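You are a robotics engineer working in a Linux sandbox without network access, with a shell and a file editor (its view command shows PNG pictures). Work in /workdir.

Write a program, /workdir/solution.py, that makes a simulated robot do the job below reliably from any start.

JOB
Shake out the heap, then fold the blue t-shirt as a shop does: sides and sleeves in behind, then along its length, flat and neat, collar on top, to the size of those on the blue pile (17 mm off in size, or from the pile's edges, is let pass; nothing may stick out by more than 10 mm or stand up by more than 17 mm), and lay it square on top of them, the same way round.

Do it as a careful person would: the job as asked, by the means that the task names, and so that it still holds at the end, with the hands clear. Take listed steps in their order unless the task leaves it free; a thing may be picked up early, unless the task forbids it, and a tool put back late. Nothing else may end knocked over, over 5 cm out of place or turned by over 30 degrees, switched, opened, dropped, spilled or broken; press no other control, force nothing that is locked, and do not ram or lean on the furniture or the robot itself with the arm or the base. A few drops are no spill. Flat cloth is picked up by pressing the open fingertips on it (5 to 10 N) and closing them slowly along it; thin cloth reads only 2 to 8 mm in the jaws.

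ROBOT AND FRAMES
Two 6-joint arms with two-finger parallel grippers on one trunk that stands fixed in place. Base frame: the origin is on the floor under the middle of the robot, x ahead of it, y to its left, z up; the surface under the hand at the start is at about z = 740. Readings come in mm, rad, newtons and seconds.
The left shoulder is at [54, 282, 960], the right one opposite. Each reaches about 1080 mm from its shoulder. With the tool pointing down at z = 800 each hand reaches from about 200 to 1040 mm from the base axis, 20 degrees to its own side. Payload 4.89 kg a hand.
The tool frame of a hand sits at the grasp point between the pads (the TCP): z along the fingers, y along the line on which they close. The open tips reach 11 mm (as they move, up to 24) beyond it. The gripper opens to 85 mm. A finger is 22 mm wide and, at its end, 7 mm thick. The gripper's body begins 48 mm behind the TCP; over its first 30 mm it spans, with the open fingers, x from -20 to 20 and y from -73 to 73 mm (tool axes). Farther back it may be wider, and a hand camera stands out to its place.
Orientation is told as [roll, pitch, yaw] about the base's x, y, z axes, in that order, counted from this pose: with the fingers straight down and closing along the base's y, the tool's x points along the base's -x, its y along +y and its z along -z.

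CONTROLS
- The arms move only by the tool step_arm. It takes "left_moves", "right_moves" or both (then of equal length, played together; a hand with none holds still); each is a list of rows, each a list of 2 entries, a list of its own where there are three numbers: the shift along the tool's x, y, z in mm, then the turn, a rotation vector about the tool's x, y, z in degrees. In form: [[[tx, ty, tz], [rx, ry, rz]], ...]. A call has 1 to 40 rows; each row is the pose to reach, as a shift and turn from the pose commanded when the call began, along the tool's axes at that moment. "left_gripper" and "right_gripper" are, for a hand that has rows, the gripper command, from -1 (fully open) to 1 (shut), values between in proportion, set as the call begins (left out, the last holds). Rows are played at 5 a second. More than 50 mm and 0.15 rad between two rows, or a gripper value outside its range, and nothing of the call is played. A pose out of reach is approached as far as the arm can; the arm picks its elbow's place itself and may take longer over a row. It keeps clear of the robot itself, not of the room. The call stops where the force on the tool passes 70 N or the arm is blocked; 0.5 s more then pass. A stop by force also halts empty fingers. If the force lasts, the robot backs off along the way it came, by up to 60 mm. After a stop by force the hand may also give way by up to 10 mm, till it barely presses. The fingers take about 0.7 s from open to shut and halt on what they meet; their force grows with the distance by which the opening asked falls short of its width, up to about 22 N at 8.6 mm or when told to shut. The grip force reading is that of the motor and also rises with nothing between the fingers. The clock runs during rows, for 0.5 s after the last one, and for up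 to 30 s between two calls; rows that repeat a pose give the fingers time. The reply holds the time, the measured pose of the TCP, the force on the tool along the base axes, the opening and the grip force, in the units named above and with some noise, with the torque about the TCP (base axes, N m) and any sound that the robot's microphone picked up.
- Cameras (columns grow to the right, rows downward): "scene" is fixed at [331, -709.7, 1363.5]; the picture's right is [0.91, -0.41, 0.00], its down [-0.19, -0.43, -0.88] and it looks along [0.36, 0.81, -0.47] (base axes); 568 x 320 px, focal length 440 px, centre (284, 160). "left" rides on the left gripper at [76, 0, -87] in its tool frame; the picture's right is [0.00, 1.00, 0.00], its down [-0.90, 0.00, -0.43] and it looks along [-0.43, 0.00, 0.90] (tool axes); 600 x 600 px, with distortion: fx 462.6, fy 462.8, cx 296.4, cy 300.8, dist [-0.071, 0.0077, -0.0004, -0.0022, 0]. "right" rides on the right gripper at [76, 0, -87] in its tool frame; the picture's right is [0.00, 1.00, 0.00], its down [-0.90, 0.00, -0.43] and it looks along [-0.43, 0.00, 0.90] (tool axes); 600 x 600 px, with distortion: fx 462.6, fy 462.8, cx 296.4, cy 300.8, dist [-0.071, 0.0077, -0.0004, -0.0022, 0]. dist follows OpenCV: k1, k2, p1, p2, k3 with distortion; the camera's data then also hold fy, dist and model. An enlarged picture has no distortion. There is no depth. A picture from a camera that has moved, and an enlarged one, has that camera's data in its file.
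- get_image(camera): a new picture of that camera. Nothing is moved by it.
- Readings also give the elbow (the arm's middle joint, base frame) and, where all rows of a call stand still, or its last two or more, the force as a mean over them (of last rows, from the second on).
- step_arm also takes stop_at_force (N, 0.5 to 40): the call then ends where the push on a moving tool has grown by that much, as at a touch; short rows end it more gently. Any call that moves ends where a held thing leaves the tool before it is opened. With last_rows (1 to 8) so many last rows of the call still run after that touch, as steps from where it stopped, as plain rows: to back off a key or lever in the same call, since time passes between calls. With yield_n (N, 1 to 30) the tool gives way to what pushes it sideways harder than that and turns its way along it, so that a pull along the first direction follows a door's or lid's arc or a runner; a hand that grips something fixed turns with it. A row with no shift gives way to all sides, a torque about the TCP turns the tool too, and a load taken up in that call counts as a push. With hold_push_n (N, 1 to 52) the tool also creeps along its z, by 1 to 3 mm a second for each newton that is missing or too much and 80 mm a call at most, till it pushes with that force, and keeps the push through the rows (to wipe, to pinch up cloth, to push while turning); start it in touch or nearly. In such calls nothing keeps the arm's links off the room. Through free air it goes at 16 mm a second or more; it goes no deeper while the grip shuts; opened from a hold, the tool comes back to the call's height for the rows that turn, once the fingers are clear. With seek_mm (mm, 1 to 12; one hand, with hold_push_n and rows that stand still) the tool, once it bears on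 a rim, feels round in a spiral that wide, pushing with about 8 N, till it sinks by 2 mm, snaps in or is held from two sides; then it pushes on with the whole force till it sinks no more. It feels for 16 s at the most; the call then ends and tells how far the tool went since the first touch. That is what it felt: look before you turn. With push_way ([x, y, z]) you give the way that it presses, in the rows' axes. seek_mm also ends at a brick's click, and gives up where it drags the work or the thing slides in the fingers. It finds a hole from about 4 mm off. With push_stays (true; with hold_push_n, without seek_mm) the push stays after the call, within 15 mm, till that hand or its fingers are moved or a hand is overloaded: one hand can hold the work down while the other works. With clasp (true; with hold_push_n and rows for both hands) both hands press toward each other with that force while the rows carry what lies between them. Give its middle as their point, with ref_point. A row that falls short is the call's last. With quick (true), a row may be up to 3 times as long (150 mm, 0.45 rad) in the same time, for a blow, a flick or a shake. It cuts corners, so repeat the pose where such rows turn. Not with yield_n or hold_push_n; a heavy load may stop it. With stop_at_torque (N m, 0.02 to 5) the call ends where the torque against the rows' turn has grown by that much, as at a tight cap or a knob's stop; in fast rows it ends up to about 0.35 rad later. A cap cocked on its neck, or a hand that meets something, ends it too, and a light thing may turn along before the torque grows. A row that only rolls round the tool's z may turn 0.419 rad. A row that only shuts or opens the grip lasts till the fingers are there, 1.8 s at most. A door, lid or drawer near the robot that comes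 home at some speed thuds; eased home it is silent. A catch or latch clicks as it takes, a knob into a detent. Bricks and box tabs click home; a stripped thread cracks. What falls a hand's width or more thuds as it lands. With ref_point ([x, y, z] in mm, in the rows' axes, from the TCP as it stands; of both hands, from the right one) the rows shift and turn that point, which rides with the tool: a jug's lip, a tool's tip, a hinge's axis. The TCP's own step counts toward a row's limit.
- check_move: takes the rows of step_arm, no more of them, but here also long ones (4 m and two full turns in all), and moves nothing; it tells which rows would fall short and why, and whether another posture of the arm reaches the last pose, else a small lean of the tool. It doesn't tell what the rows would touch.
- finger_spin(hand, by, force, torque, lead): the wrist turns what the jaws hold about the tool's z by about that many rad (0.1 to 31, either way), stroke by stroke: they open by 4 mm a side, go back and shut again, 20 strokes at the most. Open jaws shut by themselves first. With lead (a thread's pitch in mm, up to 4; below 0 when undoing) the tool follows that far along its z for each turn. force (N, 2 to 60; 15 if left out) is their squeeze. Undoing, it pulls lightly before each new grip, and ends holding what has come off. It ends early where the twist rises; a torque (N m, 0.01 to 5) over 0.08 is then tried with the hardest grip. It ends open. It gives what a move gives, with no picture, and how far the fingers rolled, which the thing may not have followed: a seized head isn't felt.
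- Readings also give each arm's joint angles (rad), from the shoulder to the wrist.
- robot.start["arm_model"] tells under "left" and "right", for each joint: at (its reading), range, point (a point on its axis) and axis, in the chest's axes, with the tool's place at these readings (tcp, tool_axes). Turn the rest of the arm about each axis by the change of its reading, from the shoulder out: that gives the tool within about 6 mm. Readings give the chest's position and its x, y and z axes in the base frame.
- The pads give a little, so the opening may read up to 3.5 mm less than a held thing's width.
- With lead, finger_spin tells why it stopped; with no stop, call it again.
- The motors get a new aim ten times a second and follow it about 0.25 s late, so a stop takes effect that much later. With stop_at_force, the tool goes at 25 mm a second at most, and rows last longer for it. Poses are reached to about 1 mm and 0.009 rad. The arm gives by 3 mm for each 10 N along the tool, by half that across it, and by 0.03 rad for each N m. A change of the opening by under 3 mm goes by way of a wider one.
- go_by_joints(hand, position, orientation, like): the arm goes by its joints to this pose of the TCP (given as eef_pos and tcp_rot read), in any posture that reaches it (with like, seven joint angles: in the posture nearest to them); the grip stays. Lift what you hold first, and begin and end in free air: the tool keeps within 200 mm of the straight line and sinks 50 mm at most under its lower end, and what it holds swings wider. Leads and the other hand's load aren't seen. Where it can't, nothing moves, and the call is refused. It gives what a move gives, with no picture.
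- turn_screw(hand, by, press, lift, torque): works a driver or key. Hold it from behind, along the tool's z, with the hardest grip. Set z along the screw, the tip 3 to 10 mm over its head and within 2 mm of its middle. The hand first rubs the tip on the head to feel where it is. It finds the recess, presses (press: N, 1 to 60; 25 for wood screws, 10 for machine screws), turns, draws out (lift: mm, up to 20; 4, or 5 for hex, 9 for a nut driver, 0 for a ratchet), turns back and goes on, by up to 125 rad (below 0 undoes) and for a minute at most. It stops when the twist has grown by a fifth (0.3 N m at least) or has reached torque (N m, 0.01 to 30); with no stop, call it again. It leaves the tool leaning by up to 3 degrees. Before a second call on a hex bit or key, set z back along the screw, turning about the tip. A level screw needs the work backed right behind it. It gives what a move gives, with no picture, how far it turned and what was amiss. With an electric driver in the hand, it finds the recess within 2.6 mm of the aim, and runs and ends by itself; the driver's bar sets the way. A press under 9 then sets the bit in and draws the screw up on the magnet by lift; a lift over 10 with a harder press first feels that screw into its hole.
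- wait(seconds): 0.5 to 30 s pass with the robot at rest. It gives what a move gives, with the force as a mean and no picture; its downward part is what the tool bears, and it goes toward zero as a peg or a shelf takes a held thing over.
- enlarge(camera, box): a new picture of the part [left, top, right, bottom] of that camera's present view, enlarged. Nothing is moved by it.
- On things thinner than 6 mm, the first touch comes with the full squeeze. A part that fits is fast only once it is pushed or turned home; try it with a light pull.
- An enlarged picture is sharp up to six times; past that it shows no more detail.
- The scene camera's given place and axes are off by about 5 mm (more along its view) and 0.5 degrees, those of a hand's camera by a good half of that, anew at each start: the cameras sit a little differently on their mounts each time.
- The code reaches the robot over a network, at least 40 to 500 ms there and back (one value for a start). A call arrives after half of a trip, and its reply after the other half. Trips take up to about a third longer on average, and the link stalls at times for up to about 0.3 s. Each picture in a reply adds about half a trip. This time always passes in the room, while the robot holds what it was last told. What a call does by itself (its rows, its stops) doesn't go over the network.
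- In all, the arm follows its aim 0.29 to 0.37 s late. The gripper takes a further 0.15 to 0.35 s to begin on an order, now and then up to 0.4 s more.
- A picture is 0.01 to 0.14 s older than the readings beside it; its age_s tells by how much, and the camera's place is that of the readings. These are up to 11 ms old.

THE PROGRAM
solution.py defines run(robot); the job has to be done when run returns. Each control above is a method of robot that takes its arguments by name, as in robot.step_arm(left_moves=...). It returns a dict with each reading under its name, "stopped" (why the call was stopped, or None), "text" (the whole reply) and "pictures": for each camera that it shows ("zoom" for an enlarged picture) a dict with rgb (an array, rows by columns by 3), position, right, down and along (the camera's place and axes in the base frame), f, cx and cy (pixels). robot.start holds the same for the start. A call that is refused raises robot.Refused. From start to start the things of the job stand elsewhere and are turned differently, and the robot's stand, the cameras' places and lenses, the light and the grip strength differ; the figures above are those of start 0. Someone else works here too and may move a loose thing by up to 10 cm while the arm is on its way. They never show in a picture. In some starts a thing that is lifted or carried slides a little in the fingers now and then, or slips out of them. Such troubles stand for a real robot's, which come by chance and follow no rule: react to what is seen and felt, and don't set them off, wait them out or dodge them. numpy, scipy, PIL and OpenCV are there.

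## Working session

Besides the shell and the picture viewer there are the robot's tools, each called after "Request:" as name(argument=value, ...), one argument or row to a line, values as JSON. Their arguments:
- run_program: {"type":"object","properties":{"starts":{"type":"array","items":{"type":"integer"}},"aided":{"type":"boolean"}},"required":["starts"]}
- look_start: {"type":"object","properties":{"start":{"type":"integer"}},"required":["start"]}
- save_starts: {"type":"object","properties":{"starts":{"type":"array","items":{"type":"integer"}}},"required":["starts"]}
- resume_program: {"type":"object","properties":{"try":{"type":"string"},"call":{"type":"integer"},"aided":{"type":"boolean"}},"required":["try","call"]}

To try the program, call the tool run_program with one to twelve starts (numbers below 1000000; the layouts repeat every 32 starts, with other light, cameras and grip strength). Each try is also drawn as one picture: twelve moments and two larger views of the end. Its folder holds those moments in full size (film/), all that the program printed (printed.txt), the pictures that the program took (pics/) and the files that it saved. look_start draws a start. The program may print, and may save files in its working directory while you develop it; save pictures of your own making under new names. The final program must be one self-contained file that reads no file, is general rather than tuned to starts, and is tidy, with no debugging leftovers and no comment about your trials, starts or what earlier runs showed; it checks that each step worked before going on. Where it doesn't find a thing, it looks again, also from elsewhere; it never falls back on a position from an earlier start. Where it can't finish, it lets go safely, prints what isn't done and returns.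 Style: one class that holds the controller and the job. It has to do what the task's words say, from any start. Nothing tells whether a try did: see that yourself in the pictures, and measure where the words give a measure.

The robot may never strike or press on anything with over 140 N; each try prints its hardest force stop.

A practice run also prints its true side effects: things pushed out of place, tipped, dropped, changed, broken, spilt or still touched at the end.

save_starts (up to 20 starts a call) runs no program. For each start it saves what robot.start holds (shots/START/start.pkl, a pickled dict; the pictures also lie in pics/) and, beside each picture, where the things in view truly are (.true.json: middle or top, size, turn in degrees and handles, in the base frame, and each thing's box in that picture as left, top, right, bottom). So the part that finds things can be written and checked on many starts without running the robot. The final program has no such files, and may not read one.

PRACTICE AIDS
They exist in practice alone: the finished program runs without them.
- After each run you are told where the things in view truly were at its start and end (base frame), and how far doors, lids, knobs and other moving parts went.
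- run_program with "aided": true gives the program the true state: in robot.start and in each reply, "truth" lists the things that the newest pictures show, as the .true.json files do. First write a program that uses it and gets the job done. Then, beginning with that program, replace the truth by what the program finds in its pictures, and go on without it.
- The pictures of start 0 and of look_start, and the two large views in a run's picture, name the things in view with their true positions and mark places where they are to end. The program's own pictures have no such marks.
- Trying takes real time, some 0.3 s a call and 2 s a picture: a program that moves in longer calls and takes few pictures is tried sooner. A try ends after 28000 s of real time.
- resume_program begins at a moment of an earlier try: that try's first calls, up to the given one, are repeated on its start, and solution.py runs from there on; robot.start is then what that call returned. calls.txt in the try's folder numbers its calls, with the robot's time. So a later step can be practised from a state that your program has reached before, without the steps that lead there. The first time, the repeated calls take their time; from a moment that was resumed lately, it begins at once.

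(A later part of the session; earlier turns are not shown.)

View /workdir/view/m.png

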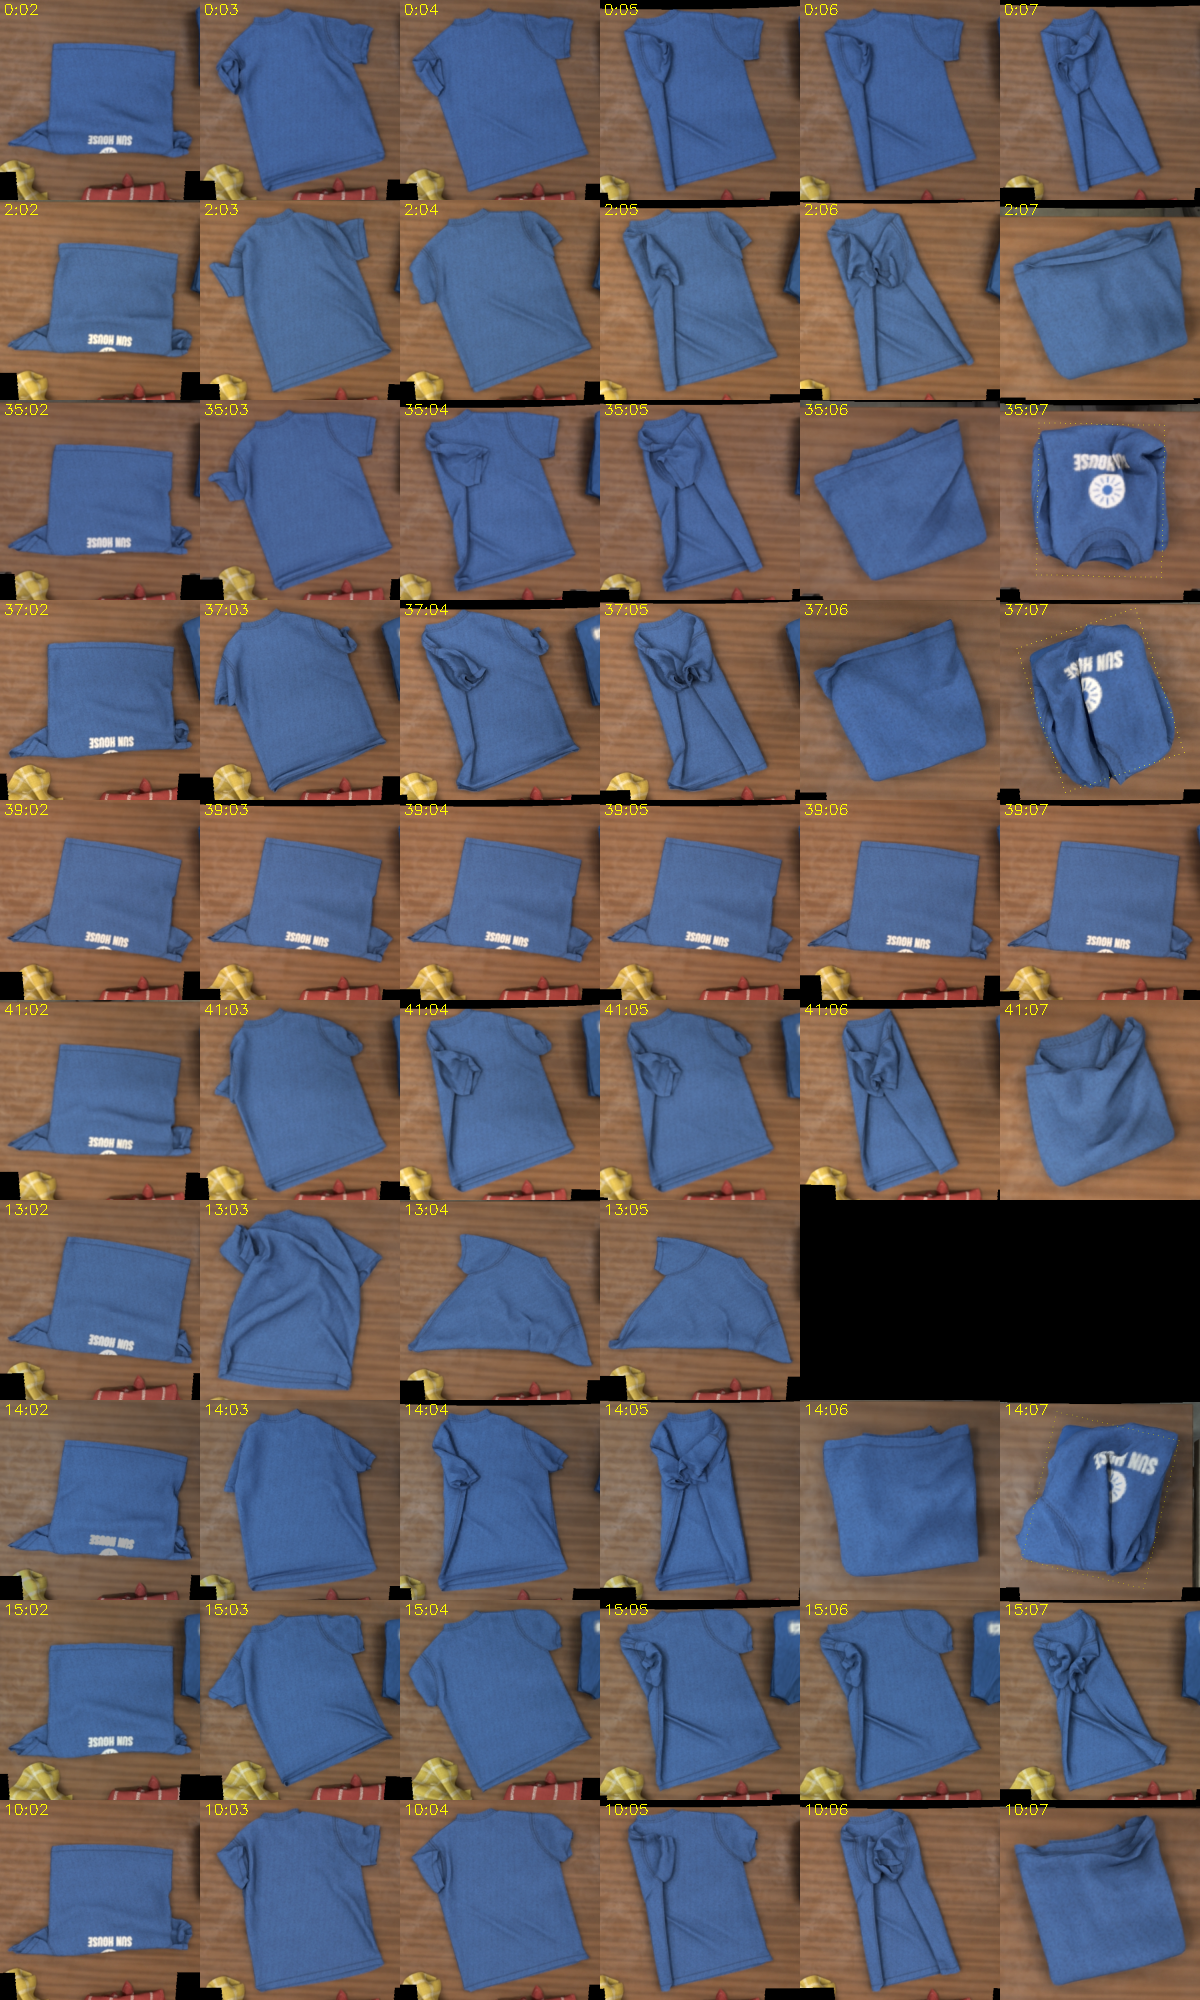

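```bash
cd /workdir; grep -m2 -B1 -A1 "SHORT c 31\|SHORT c 74" runs/016_start39/log.txt | cut -c1-330; grep -B3 -A2 "SHORT c 37" runs/016_start13/log.txt | cut -c1-200; for s in 0 2 35 37 41 14 15 10; do grep -h "widths\|packet\|    pile" runs/016_start$s/log.txt | tr '\n' ' ' | tr -s ' '; grep "pinched" runs/016_start$s/log.txt | tail -1 | grep -o "w[0-9.]* g[0-9.]*" | tr '\n' ' '; echo; done; grep -h "folded blue" runs/016_start41/log.txt | head -3
```

```text
    changed right 0.01 0.02
    SHORT c 31 None ["right hand out of reach, approached as far as the arm can: row 2 (row 2: the arm would meet the robot's body; short by 4.0 mm and 0.0 rad)"]
[89s r804 c33] step hem l:[371, -155, 152] L0.00 F[-0.2, 0.2, 0.6] w35.6 g0.2 r:[313, -444, 155] L0.06 F[0.8, 0.3, -0.3] w35.8 g0.1
--
    changed right 0.0 0.03
    SHORT c 74 None ["right hand out of reach, approached as far as the arm can: row 4 (row 4: the arm would meet the robot's body; short by 4.0 mm and 0.0 rad)"]
[187s r1294 c76] step hem l:[362, -154, 127] L0.01 F[0.0, 0.2, -0.2] w36.4 g0.1 r:[325, -441, 132] L0.00 F[0.0, 0.1, -0.6] w35.9 g0.1
    changed right 0.04 0.0
[74s r612 c32] pinched l:[391, -179, 2] L0.01 F[0.3, -0.1, 4.9] w2.3 g23.5 r:[336, -471, 2] L0.00 F[1.5, -0.5, 5.3] w2.7 g24.1
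[80s r679 c34] taut 328 l:[254, -284, 487] L0.50 F[1.6, -2.4, 0.0] w2.3 g23.6 r:[341, -598, 487] L0.00 F[-0.5, 2.7, -0.3] w2.7 g23.3
    SHORT c 37 stopped in row 22 (left hand): the arm was blocked (arm near the other arm); the commanded pose is now the measured one 
[88s r768 c37] put down l:[191, -308, 433] L1.17 F[2.1, -4.3, 0.1] w2.3 g23.9 r:[275, -612, 431] L0.01 F[-1.6, 4.4, 0.2] w2.7 g24.3
[97s r853 c40] step hem l:[591, -230, 113] L0.00 F[-1.5, 0.8, -0.6] w50.6 g0.0 r:[570, -545, 116] L0.00 F[0.6, -0.5, -0.2] w50.1 g0.0
 sides [125.87 97.41] [-82.83 -59.21] widths [208.7 156.62] pile [406.22 -83.56] 8.01 packet 218.44 201.81 w50.2 g0.0 w6.0 g16.1 
 sides [129.13 76.69] [-130.12 -87.83] widths [259.26 164.52] pile [ 456.77 -109.95] -8.97 packet 220.09 270.18 w49.8 g0.0 w4.0 g20.5 
 sides [137.29 74.08] [-98.05 -76.57] widths [235.33 150.65] pile [409.72 -59.79] -1.14 packet 211.9 246.14 w50.3 g0.0 w4.5 g38.2 
 sides [133.6 75.51] [-92.57 -76.18] widths [226.17 151.69] pile [422.03 198.29] 18.64 packet 217.67 235.84 w3.2 g32.6 w49.8 g0.0 
 sides [170.95 88.76] [-72.69 -53.01] widths [243.64 141.76] pile [417. 328.91] 10.8 packet 225.11 205.53 w6.2 g12.3 w50.0 g0.0 
 sides [154.2 90.48] [-74.25 -64.35] widths [228.45 154.83] pile [470.63 88. ] -13.35 packet 215.35 225.02 w50.5 g0.0 w5.2 g37.3 
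 sides [147.89 81.66] [-81.08 -61.92] widths [228.97 143.58] pile [436.57 -40.99] 1.86 packet 226.37 251.81 w50.4 g0.2 w7.1 g16.6 
 sides [125.11 97.46] [-98.37 -76.14] widths [223.48 173.6 ] pile [365.29 81.86] 4.52 packet 227.61 215.89 w50.3 g0.0 w5.3 g21.9 
    folded blue t-shirt37 [419.0, 328.0, 771.0] [189.0, 229.0, 21.0] -80.0
    folded blue t-shirt36 [430.0, 340.0, 750.0] [189.0, 229.0, 21.0] -83.0
```

```bash
cd /workdir; ls; ls dev runs; wc -l dev/main.py; cat dev/build.sh dev/m1.py
```

```text
__pycache__
dev
pics
runs
shots
solution.py
start0
view
dev:
base.py
build.sh
caps.py
core.py
debug.py
e1.py
e2.py
e3.py
e4.py
e5.py
e6.py
e7.py
e8.py
e9.py
ex.py
head.py
k1.py
k2.py
last.sh
m1.py
main.py
main_v1.py
mock.py
mont.py
off.py
patch1.py
strip.py
t_free.py
t_plan.py
trymock.py

runs:
002_start1
003_start0
004_start0
005_start14
005_start15
005_start6
006_start0
006_start14
006_start15
006_start3
006_start5
006_start6
006_start7
006_start9
007_start9
008_start9
009_start9
010_start9
011_start9
012_start9
013_start0
013_start13
013_start14
013_start15
013_start2
013_start3
013_start5
013_start7
013_start8
013_start9
014_start0
014_start2
014_start3
014_start4
015_start0
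015_start32
015_start64
016_start0
016_start10
016_start13
016_start14
016_start15
016_start2
016_start35
016_start37
016_start39
016_start41
877 dev/main.py
cd /workdir; cat dev/main.py dev/debug.py dev/$1.py > solution.py; python3 -m py_compile solution.py
def main(job):
    job.shoulder_v = 165
    log = job.log
    def limited(tag):
        log(tag)
        if tag.startswith("step") and job.state["time_s"] > 215: raise RuntimeError("time")
    job.log = limited
    job.run()
    job.finale()
```

```bash
cd /workdir; sed -n 1,480p dev/main.py
```

```text
"""Shake out a t-shirt, fold it as a shop does and lay it on the pile.

Lengths are in mm, angles in rad. A hand's pose is [x, y, z, yaw, lean x, lean y]: the place of
the fingertips, the turn about the vertical, and the way and angle by which the tips point off it.
A frame is (origin, axis) on the table; the shirt's runs from the middle of the hem to the neck.
"""
import cv2
import numpy as np
from scipy.spatial import cKDTree
from scipy.spatial.transform import Rotation

HANDS = ("left", "right")
SIDE = {"left": 1.0, "right": -1.0}
OTHER = {"left": "right", "right": "left"}
DOWN = np.diag([-1.0, 1.0, -1.0])
TIP = 24.0
TABLE = 740.0
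MAP_ORIGIN, MAP_SHAPE = np.array([100.0, -1100.0]), (1000, 1900)

LENGTH, HALF_BODY = 425.0, 161.0
BODY = [(0, 0), (0, HALF_BODY), (235, HALF_BODY)]
SLEEVE = [(250, HALF_BODY), (238, 182), (310, 238), (368, 180), (381, HALF_BODY)]
YOKE = [(394, 130), (LENGTH, 56), (415, 28), (413, 0)]
PACKET_LENGTH, PACKET_WIDTH = 222.0, 183.0
PILE_HEIGHT = 41.0
LOGO_TO_MIDDLE = 19.0


def vec(*values):
    return np.array(values, float)


def unit(v):
    return np.asarray(v, float) / max(np.linalg.norm(v), 1e-9)


def heading(angle):
    return vec(np.cos(angle), np.sin(angle))


def bearing(v):
    return float(np.arctan2(v[1], v[0]))


def wrap(angle):
    return (angle + np.pi) % (2 * np.pi) - np.pi


def normal(v):
    return vec(-v[1], v[0])


def to_table(frame, points):
    return frame[0] + np.asarray(points, float) @ np.array([frame[1], normal(frame[1])])


def to_frame(frame, points):
    return (points - frame[0]) @ np.array([frame[1], normal(frame[1])]).T


def mirrored(half):
    return np.vstack([np.array(half, float), np.array(half, float)[::-1] * (1, -1)])


def dotted(corners, gap=8.0):
    corners = np.array(corners, float)
    return np.vstack([np.linspace(a, b, int(np.linalg.norm(b - a) / gap) + 1, endpoint=False)
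                      for a, b in zip(corners, corners[1:])] + [corners[-1:]])


def disc(radius):
    return cv2.getStructuringElement(cv2.MORPH_ELLIPSE, (2 * radius + 1, 2 * radius + 1))


def cells(points):
    return np.round(np.asarray(points) - MAP_ORIGIN).astype(np.int32)


def sample(grid, points):
    index = np.clip(cells(points), 0, np.array(MAP_SHAPE) - 1)
    return grid[index[..., 0], index[..., 1]]


def region(points):
    return cv2.fillPoly(np.zeros(MAP_SHAPE, np.uint8), [np.ascontiguousarray(cells(points)[:, ::-1])], 1) > 0


def outlines(mask, least):
    mask = cv2.morphologyEx(mask.astype(np.uint8), cv2.MORPH_OPEN, disc(1))
    found = sorted(cv2.findContours(mask, cv2.RETR_EXTERNAL, cv2.CHAIN_APPROX_NONE)[0], key=cv2.contourArea)
    return [c[:, 0, ::-1] + MAP_ORIGIN for c in found[::-1] if cv2.contourArea(c) > least]


def pose(xy, height, yaw=0.0, lean=(0.0, 0.0)):
    return vec(xy[0], xy[1], TABLE + height, yaw, lean[0], lean[1])


def shifted(q, xy=(0.0, 0.0), height=0.0):
    return q + vec(xy[0], xy[1], height, 0, 0, 0)


def axes(q):
    return cv2.Rodrigues(vec(q[5], -q[4], 0))[0] @ cv2.Rodrigues(vec(0, 0, q[3]))[0] @ DOWN


def tcp(q):
    return q[:3] - TIP * axes(q)[:, 2]


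class ShirtFolder:
    def __init__(self, robot):
        self.robot = robot
        self.state = robot.start
        self.base = {h: vec(*robot.start["chest position"]) + robot.start["arm_model"][h]["point"][0]
                     if "arm_model" in robot.start else vec(60, 420 * SIDE[h], 960) for h in HANDS}
        self.aim = {h: self.measured(h) for h in HANDS}
        self.random = np.random.default_rng(0)
        self.wood = self.pile = self.room = None
        self.known, self.blocked = np.zeros(MAP_SHAPE, bool), np.zeros(MAP_SHAPE, bool)
        self.seen_at = None

    # ---------------------------------------------------------------- arms

    def measured(self, hand):
        frame = Rotation.from_euler("xyz", self.state[hand + "_tcp_rot"]).as_matrix() @ DOWN
        z = frame[:, 2]
        lean = unit(z[:2]) * np.arccos(np.clip(-z[2], -1, 1))
        upright = Rotation.from_rotvec([-lean[1], lean[0], 0]).as_matrix() @ frame
        joints = self.state[hand + "_joint angles"]
        about = SIDE[hand] * (joints[6] - joints[0])
        yaw = about + wrap(bearing(-upright[:2, 0]) - about)
        return vec(*(vec(*self.state[hand + "_eef_pos"]) + TIP * z), yaw, *lean)

    def azimuth(self, hand, xy):
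        """Direction of the arm's plane when its wrist is over that point."""
        d = vec(*xy[:2]) - self.base[hand][:2]
        return bearing(d) + SIDE[hand] * np.arcsin(min(1.0, 134 / np.linalg.norm(d)))

    def wrist(self, hand, q):
        """The two wrist joints in this pose, and the arm's outward and inward directions."""
        z = axes(q)[:, 2]
        outer = q[:3] - (242 + TIP) * z
        out = heading(self.azimuth(hand, outer))
        x, y = normal(out)
        inner = outer - 100 * unit(vec(-z[2] * y, z[2] * x, z[0] * y - z[1] * x))
        return outer, inner, vec(*out, 0), -SIDE[hand] * vec(x, y, 0)

    def stretch(self, hand, q):
        """Distance from shoulder to wrist in this pose; the arm is straight at 817."""
        _, inner, out, _ = self.wrist(hand, q)
        return float(np.hypot((inner - self.base[hand]) @ out, inner[2] - self.base[hand][2]))

    def upper_arm(self, hand, q):
        """Points along the shoulder and the upper arm in this pose."""
        _, inner, out, inward = self.wrist(hand, q)
        base, far = self.base[hand], self.stretch(hand, q)
        rise = np.arctan2(inner[2] - base[2], (inner - base) @ out) + np.arccos(min(1.0, (far ** 2 + 26961) / (850 * far)))
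        shoulder = base + 150 * inward
        return np.vstack([base, np.linspace(shoulder, shoulder + 425 * (np.cos(rise) * out + vec(0, 0, np.sin(rise))), 10)])

    def reachable(self, hand, q, other=None, way=None, spare=18.0):
        """The pose, leaned (along way, if given) till it is within reach and clear of the robot itself."""
        q, base = q.copy(), self.base[hand][:2]
        arm = self.upper_arm(OTHER[hand], self.parked(OTHER[hand]) if other is None else other)
        for _ in range(60):
            outer, inner, _, inward = self.wrist(hand, q)
            body = np.vstack([np.linspace(q[:3], outer, 7)[2:], inner, inner - 127 * inward, q[:3] + axes(q) @ vec(55, 0, -114)])
            gaps = (body[:, None] - arm).reshape(-1, 3)
            gap = gaps[np.linalg.norm(gaps, axis=1).argmin()]
            push = unit(q[:2] - base) * (float(self.stretch(hand, q) > 803 - spare) - (np.linalg.norm(outer[:2] - base) < 250 + spare))
            push = push - unit(gap[:2]) * (np.linalg.norm(gap) < 175 + spare / 2)
            if not push.any() or np.linalg.norm(q[4:]) > 1.15:
                break
            q[4:] += 0.02 * (unit(push) if way is None else way * np.sign(way @ push))
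        return q

    def eased(self, poses, spare=18.0):
        alone = {h: self.reachable(h, q, spare=spare) for h, q in poses.items()}
        return {h: self.reachable(h, q, alone.get(OTHER[h], self.aim[OTHER[h]]), spare=spare) for h, q in alone.items()}

    def play(self, paths, grip=None, **options):
        """Plays rows of poses; False where the arms did not get through."""
        for first in range(0, len(next(iter(paths.values()))), 40):
            call = dict(options)
            for hand, path in paths.items():
                origin, frame = tcp(self.aim[hand]), axes(self.aim[hand])
                call[hand + "_moves"] = [[(frame.T @ (tcp(q) - origin)).tolist(),
                                          Rotation.from_matrix(frame.T @ axes(q)).as_rotvec(degrees=True).tolist()]
                                         for q in path[first:first + 40]]
                if grip is not None:
                    call[hand + "_gripper"] = float(np.clip(1 - grip / 42.5, -1, 1))
            self.state = self.robot.step_arm(**call)
            goal = {h: path[first:first + 40][-1].copy() for h, path in paths.items()}
            pressing = "hold_push_n" in options
            short = not pressing and any(np.linalg.norm(goal[h][:3] - self.measured(h)[:3]) > 15 for h in paths)
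            short = short or bool(self.state["stopped"])
            for hand in paths:
                self.aim[hand] = self.measured(hand) if short or pressing or "measured one" in self.state["text"] else goal[hand]
            self.heard(short)  #DBG
            if short:
                return False
        return True

    def between(self, ways, step):
        """Rows from the present aims through the waypoints, for all hands in step."""
        paths = {h: [self.aim[h]] for h in ways}
        for i, pace in enumerate(np.broadcast_to(step, len(next(iter(ways.values()))))):
            legs = {h: (paths[h][-1], ways[h][i]) for h in ways}
            rows = max(max(np.linalg.norm(tcp(b) - tcp(a)) / pace, (abs(b[3] - a[3]) + np.linalg.norm(b[4:] - a[4:])) / 0.14)
                       for a, b in legs.values())
            for hand, (a, b) in legs.items():
                paths[hand] += list(np.linspace(a, b, max(1, int(np.ceil(rows - 1e-6))) + 1)[1:])
        return {h: path[1:] for h, path in paths.items()}

    def move(self, stages, step=46.0, grip=None, rest=0, **options):
        """stages: one {hand: pose} after the other."""
        hands = list(stages[0])
        paths = self.between({h: [stage[h] for stage in stages] for h in hands}, step)
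        rows = [self.eased(dict(zip(hands, row)), spare=0) for row in zip(*paths.values())]
        paths = self.between({h: [row[h] for row in rows] for h in hands}, 48.0)
        return self.play({h: path + path[-1:] * rest for h, path in paths.items()}, grip, **options)

    def stay(self, hands, rows, grip=None, **options):
        return self.play({h: [self.aim[h]] * rows for h in hands}, grip, **options)

    def offset(self, hands, xy=(0.0, 0.0), height=0.0):
        return {h: shifted(self.aim[h], xy, height) for h in hands}

    def holding(self, hands=HANDS):
        return [h for h in hands if 0.8 < self.state[h + "_grip_width"] < 25]

    def parked(self, hand):
        return pose((430, 500 * SIDE[hand]), 400)

    def grasp_pose(self, hand, xy, closing, prefer, partner=None, slack=0.0, height=0.0, lean=(0.0, 0.0)):
        """Fingertips on that point, closing about along that line, with fingers and camera clear of other things."""
        other = None if partner is None else self.reachable(OTHER[hand], pose(partner, 0))
        options = []
        for off in np.linspace(-slack, slack, 1 + 2 * int(np.ceil(slack / 0.3))):
            line = heading(bearing(closing) + off)
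            room = sample(self.room, xy + np.outer((-45, -25, 25, 45), line))
            for yaw in bearing(line) + np.pi * np.arange(-2.5, 3):
                if abs(yaw - self.azimuth(hand, xy)) > 2.75 or room[1:3].min() < -8:
                    continue
                q = self.reachable(hand, pose(xy, height, yaw, lean), other, normal(line), 8.0)
                tilt = np.linalg.norm(q[4:])
                q[2] += 11 * np.sin(tilt)
                camera = q[:3] + axes(q) @ vec(100, 0, -99)
                if tilt < 0.85 and camera[2] - TABLE > (18 if sample(self.room, camera[:2]) > 20 else 52):
                    options.append((abs(yaw - prefer) + abs(off) + 2 * tilt + max(0, -room.min()) / 8, q))
        return min(options, key=lambda option: option[0])[1] if options else None

    def grasp_poses(self, points, closings, slack, inward=0.0, height=0.0):
        """For the left and the right hand, cameras outward; None if one of them has no pose."""
        across = unit(points[0] - points[1])
        poses = {h: self.grasp_pose(h, p, closing, bearing(across) - (1 + SIDE[h]) * np.pi / 2, partner, slack, height, -inward * SIDE[h] * across)
                 for h, p, closing, partner in zip(HANDS, points, closings, points[::-1])}
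        return None if any(q is None for q in poses.values()) else poses

    def nearest_hand(self, *points):
        return min(HANDS, key=lambda h: max(np.linalg.norm(p - self.base[h][:2]) for p in points))

    # ---------------------------------------------------------------- eyes

    @staticmethod
    def project(pic, points):
        d = points - np.float32(pic["position"])
        depth = np.maximum(d @ np.float32(pic["along"]), 1e-3)
        x, y = d @ np.float32(pic["right"]) / depth, d @ np.float32(pic["down"]) / depth
        k1, k2, p1, p2, _ = map(float, pic.get("dist", np.zeros(5)))
        r2 = np.minimum(x * x + y * y, 1.5)
        gain = 1 + k1 * r2 + k2 * r2 * r2
        u = x * gain + 2 * p1 * x * y + p2 * (r2 + 2 * x * x)
        v = y * gain + p1 * (r2 + 2 * y * y) + 2 * p2 * x * y
        return np.float32(pic["cx"] + pic["f"] * u), np.float32(pic["cy"] + pic.get("fy", pic["f"]) * v)

    def top_view(self, pic, height, fingers_open=True):
        """The picture on the plane at that height, a millimetre a cell; black where it shows nothing."""
        x, y = np.indices(MAP_SHAPE, np.float32) + np.float32(MAP_ORIGIN)[:, None, None]
        u, v = self.project(pic, np.stack([x, y, np.full_like(x, TABLE + height)], -1))
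        clear = np.ones(pic["rgb"].shape[:2], np.uint8)
        finger = np.array([(0, 460), (84, 366), (150, 366), (162, 440), (125, 600), (0, 600)])
        cv2.fillPoly(clear, [finger, finger * (-1, 1) + (596, 0)], 0)
        clear[350:] *= fingers_open
        clear[[0, -1]] = clear[:, [0, -1]] = 0
        return cv2.remap(np.maximum(pic["rgb"], 1), u, v, cv2.INTER_LINEAR) * cv2.remap(clear, u, v, cv2.INTER_NEAREST)[..., None]

    @staticmethod
    def is_blue(view):
        r, g, b = np.moveaxis(view.astype(np.float32), -1, 0)
        return (b > 1.15 * r + 3) & (b > 1.04 * g)

    @staticmethod
    def tint(view):
        r, g, b = np.moveaxis(np.log(cv2.blur(view, (3, 3)).astype(np.float32) + 4), -1, 0)
        return np.stack([r - g, g - b], -1)

    def is_wood(self, view):
        redder, yellower = np.moveaxis(self.tint(view) - self.wood, -1, 0)
        return (np.abs(redder + yellower) < 0.42) & (np.abs(redder - yellower) < 0.17) & (view[..., 0] > 0)

    def is_print(self, view, inside):
        """The white of the print, within a stretch of blue cloth."""
        red = view[..., 0].astype(np.float32)
        inside = cv2.erode(inside.astype(np.uint8), disc(5)) > 0
        return inside & (red > 1.45 * np.median(red[inside]) + 35) if inside.any() else inside

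    def view_pose(self, hand, xy, distance):
        """Camera over the point; from aslant where the arm does not reach so far."""
        ray, lean = vec(-0.23, 0, 0.973), vec(-0.23, 0)
        for _ in range(60):
            q = pose(xy, 0, 0, lean)
            q[:3] -= axes(q) @ (distance * ray + vec(76, 0, -87 - TIP))
            if self.stretch(hand, q) < 785:
                break
            lean = lean + 0.02 * unit(vec(*xy) - self.base[hand][:2])
        return q

    def picture(self, hand):
        return self.robot.get_image(camera=hand)["pictures"][hand]

    def look(self, xy, distance, hand=None):
        hand = hand or self.nearest_hand(vec(*xy) - (0, 150))
        goal = {h: self.view_pose(h, xy, distance) if h == hand else self.parked(h) for h in HANDS}
        if not self.move([goal], grip=85, rest=1):
            self.move([self.offset(HANDS, height=40), {h: self.parked(h) for h in HANDS}, goal], grip=85, rest=1)
        return self.picture(hand)

    def pile_in(self, view):
        """Frames (middle, toward the collar) of the folded, printed shirts in a top view."""
        found = []
        for outline in outlines(self.is_blue(view), 20000):
            white = cv2.morphologyEx(self.is_print(view, region(outline)).astype(np.uint8), cv2.MORPH_CLOSE, disc(1))
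            points = np.argwhere(white) + MAP_ORIGIN
            if len(points) < 3000:
                continue
            cover = cv2.filter2D(white.astype(np.float32), -1, disc(27).astype(np.float32))
            logo = vec(*np.unravel_index(cover.argmax(), MAP_SHAPE)) + MAP_ORIGIN
            for _ in range(3):
                logo = points[np.linalg.norm(points - logo, axis=1) < 30].mean(0)
            reach = np.linalg.norm(points - logo, axis=1)
            words = points[(reach > 31) & (reach < 95)]
            if len(words) < 1500:
                continue
            across = np.linalg.eigh(np.cov(words.T))[1][:, 0]
            axis = across * np.sign(across @ (logo - words.mean(0)))
            frame = (logo + LOGO_TO_MIDDLE * axis, axis)
            rim = dotted(mirrored([(-135, 0), (-135, 115), (135, 115), (135, 0)]))
            if sample(self.is_blue(view), to_table(frame, rim)).mean() < 0.45:
                found.append(frame)
        return found

    def pile_cover(self, pic, height, margin):
        """What the pile hides of the plane at that height."""
        corners = to_table(self.pile, mirrored([(-112 - margin, 93 + margin), (122 + margin, 93 + margin)]))
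        eye = vec(*pic["position"])
        cast = eye[:2] + (corners - eye[:2]) * (eye[2] - TABLE - height) / (eye[2] - TABLE - PILE_HEIGHT)
        return region(cv2.convexHull(np.float32(np.vstack([corners, cast])))[:, 0])

    def chart(self, pic, view, height):
        """Enters what the view shows in the map of the free table; gives the outlines of loose blue cloth."""
        cloth = outlines(self.is_blue(view) & ~self.pile_cover(pic, height, 6), 4000)
        light = cv2.GaussianBlur(np.log(view.astype(np.float32) + 8), (0, 0), 2)
        edges = np.hypot(cv2.Sobel(light, -1, 1, 0), cv2.Sobel(light, -1, 0, 1)).max(-1) > 0.22
        parts = cv2.connectedComponents(np.uint8(edges | ~self.is_wood(view)))[1]
        seen = cv2.erode(np.uint8(view[..., 0] > 0), disc(8)) > 0
        self.known |= seen
        for outline in cloth:
            seen &= cv2.dilate(np.uint8(region(outline)), disc(22)) == 0
        self.blocked[seen] = ((parts > 0) & (np.bincount(parts.ravel())[parts] > 500))[seen]
        free = self.known & ~self.blocked & ~region(to_table(self.pile, mirrored([(-112, 95), (122, 95)])))
        parts = cv2.connectedComponents(cv2.morphologyEx(np.uint8(free), cv2.MORPH_OPEN, disc(12)))[1]
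        free = np.uint8(parts == np.bincount(parts[parts > 0], minlength=2).argmax())
        self.room = cv2.distanceTransform(free, cv2.DIST_L2, 5) - cv2.distanceTransform(1 - free, cv2.DIST_L2, 5)
        return cloth

    def on_table(self, cloth):
        return next((outline for outline in cloth if sample(self.room, outline).max() > -60), None)

    def survey(self, spots):
        """Finds the pile, the shirt and the free part of the table."""
        self.move([{h: self.view_pose(h, xy, 720) for h, xy in zip(HANDS, spots)}], grip=85, rest=1)
        pics = [self.picture(h) for h in HANDS]
        piles = [(np.linalg.norm(frame[0] - pic["position"][:2]), frame)
                 for pic in pics for frame in self.pile_in(self.top_view(pic, PILE_HEIGHT - 3))]
        if not piles:
            return False
        self.pile = min(piles, key=lambda pile: pile[0])[1]
        views = [self.top_view(pic, 4) for pic in pics]
        around = to_table(self.pile, dotted(mirrored([(-140, 0), (-140, 135), (160, 135), (160, 0)]), 3))
        self.wood = np.median(np.vstack([sample(self.tint(view), around)[sample(view[..., 0], around) > 0] for view in views]), 0)
        self.blocked[:] = self.known[:] = False
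        cloth = [outline for pic, view in zip(pics, views) for outline in self.chart(pic, view, 4)]
        shirt = self.on_table(sorted(cloth, key=len, reverse=True))
        self.seen_at = None if shirt is None else shirt.mean(0)
        self.show_survey(views, self.room > 0)  #DBG
        return True

    def find_shirt(self, distance=650, height=4):
        """Top view and outline of the whole shirt."""
        for attempt in range(6):
            if self.seen_at is None:
                self.find_pile()
                continue
            pic = self.look(self.seen_at, distance)
            view = self.top_view(pic, height)
            on_pile = sample(view, to_table(self.pile, dotted(mirrored([(-85, 0), (-85, 70), (75, 70), (75, 0)]))))
            if self.is_wood(on_pile[None]).mean() > 0.15 and attempt < 3:
                self.find_pile()
                continue
            outline = self.on_table(self.chart(pic, view, height))
            if outline is None:
                self.seen_at = None
                continue
            unseen = cv2.dilate(np.uint8(view[..., 0] == 0), disc(3))
            self.seen_at = (outline.min(0) + outline.max(0)) / 2
            self.show_view(view, outline)  #DBG
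            if sample(unseen, outline).sum() < 15 or attempt > 2:
                return view, outline
            distance = min(distance + 90, 760)
        raise RuntimeError("the shirt is not to be seen on the table")

    def find_pile(self):
        for spots in (((490, 250), (490, -400)), ((560, 450), (560, -100)), ((640, 50), (600, -600))):
            if self.survey(spots):
                return
        raise RuntimeError("the blue pile is not to be seen")

    # ---------------------------------------------------------------- where to lay the shirt

    def best_frame(self, shape, holds, about):
        """The frame in which the shape lies clear of all things and the hands reach their holds (u, v, reach)."""
        origins = np.argwhere(self.room[::8, ::8] > -12) * 8 + MAP_ORIGIN
        origins = origins[origins[:, 0] < 850]
        rim = dotted(shape, 35)
        best = (np.inf, None)
        for angle in np.radians(np.arange(-24, 25, 4)):
            turned = (vec(0, 0), heading(about + angle))
            clear = sample(self.room, origins[:, None] + to_table(turned, np.vstack([rim, (rim[::3] + rim.mean(0)) / 2])))
            cost = 2 * np.maximum(-clear.min(1), 0) + 0.4 * (np.maximum(35 - clear, 0) ** 2).mean(1) + 12 * abs(angle)
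            for u, v, reach in holds:
                ends = sorted(to_table(turned, [(u, v), (u, -v)]), key=lambda p: -p[1])
                for hand, end in zip(HANDS, ends):
                    own, other = (np.linalg.norm(origins + end - self.base[h][:2], axis=1) for h in (hand, OTHER[hand]))
                    cost += (np.maximum(own - reach, 0) / 40) ** 2 + np.maximum(own - reach - 115, 0)
                    cost += (np.maximum(340 - other, 0) / 35) ** 2
            if cost.min() < best[0]:
                best = (cost.min(), (origins[cost.argmin()], turned[1]))
        return best[1]

    def spot(self, collar_far):
        """Where the open shirt has room."""
        shirt = mirrored([(-18, 0), (-18, HALF_BODY), (225, HALF_BODY), (238, 195), (285, 245), (325, 255), (394, 130), (412, 56), (412, 0)])
        return self.best_frame(shirt, [(0, 145, 880), (5, 68, 880), (395, 68, 880)], 0.0 if collar_far else np.pi)

    def open_spot(self):
        """Where there is room for the shirt held by its cuffs, which end at u = 355."""
        return self.best_frame(mirrored([(20, 0), (20, 185), (260, 200), (300, 262), (380, 262), (380, 0)]),
                               [(355, 230, 880), (50, 145, 880)], 0.0)

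    # ---------------------------------------------------------------- the shirt's shape

    @staticmethod
    def settle(tree, frame, model):
        """Moves the frame till the model's points lie on the outline; gives their distances too."""
        for within in np.geomspace(40, 6, 25):
            points = to_table(frame, model)
            gaps, index = tree.query(points)
            weight = 1 / (1 + (gaps / within) ** 2) ** 2
            here, there = np.average(points, 0, weight), np.average(tree.data[index], 0, weight)
            a, b = points - here, tree.data[index] - there
            angle = np.arctan2(weight @ (a[:, 0] * b[:, 1] - a[:, 1] * b[:, 0]), weight @ (a * b).sum(1))
            frame = (to_table((there, heading(angle)), frame[0] - here), heading(bearing(frame[1]) + angle))
        return frame, tree.query(to_table(frame, model))[0]

    def recognise(self, outline):
        """("flat", frame) for a shirt lying open, ("hem", frame) if just its hem end does, else (None, None)."""
        tree, inside = cKDTree(outline), region(outline)
        hem_end = dotted(mirrored([(0, 0), (0, HALF_BODY), (110, HALF_BODY)])[[2, 1, 4, 3]])
        sides = np.vstack([dotted(BODY[1:]), dotted(BODY[1:]) * (1, -1)])
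```

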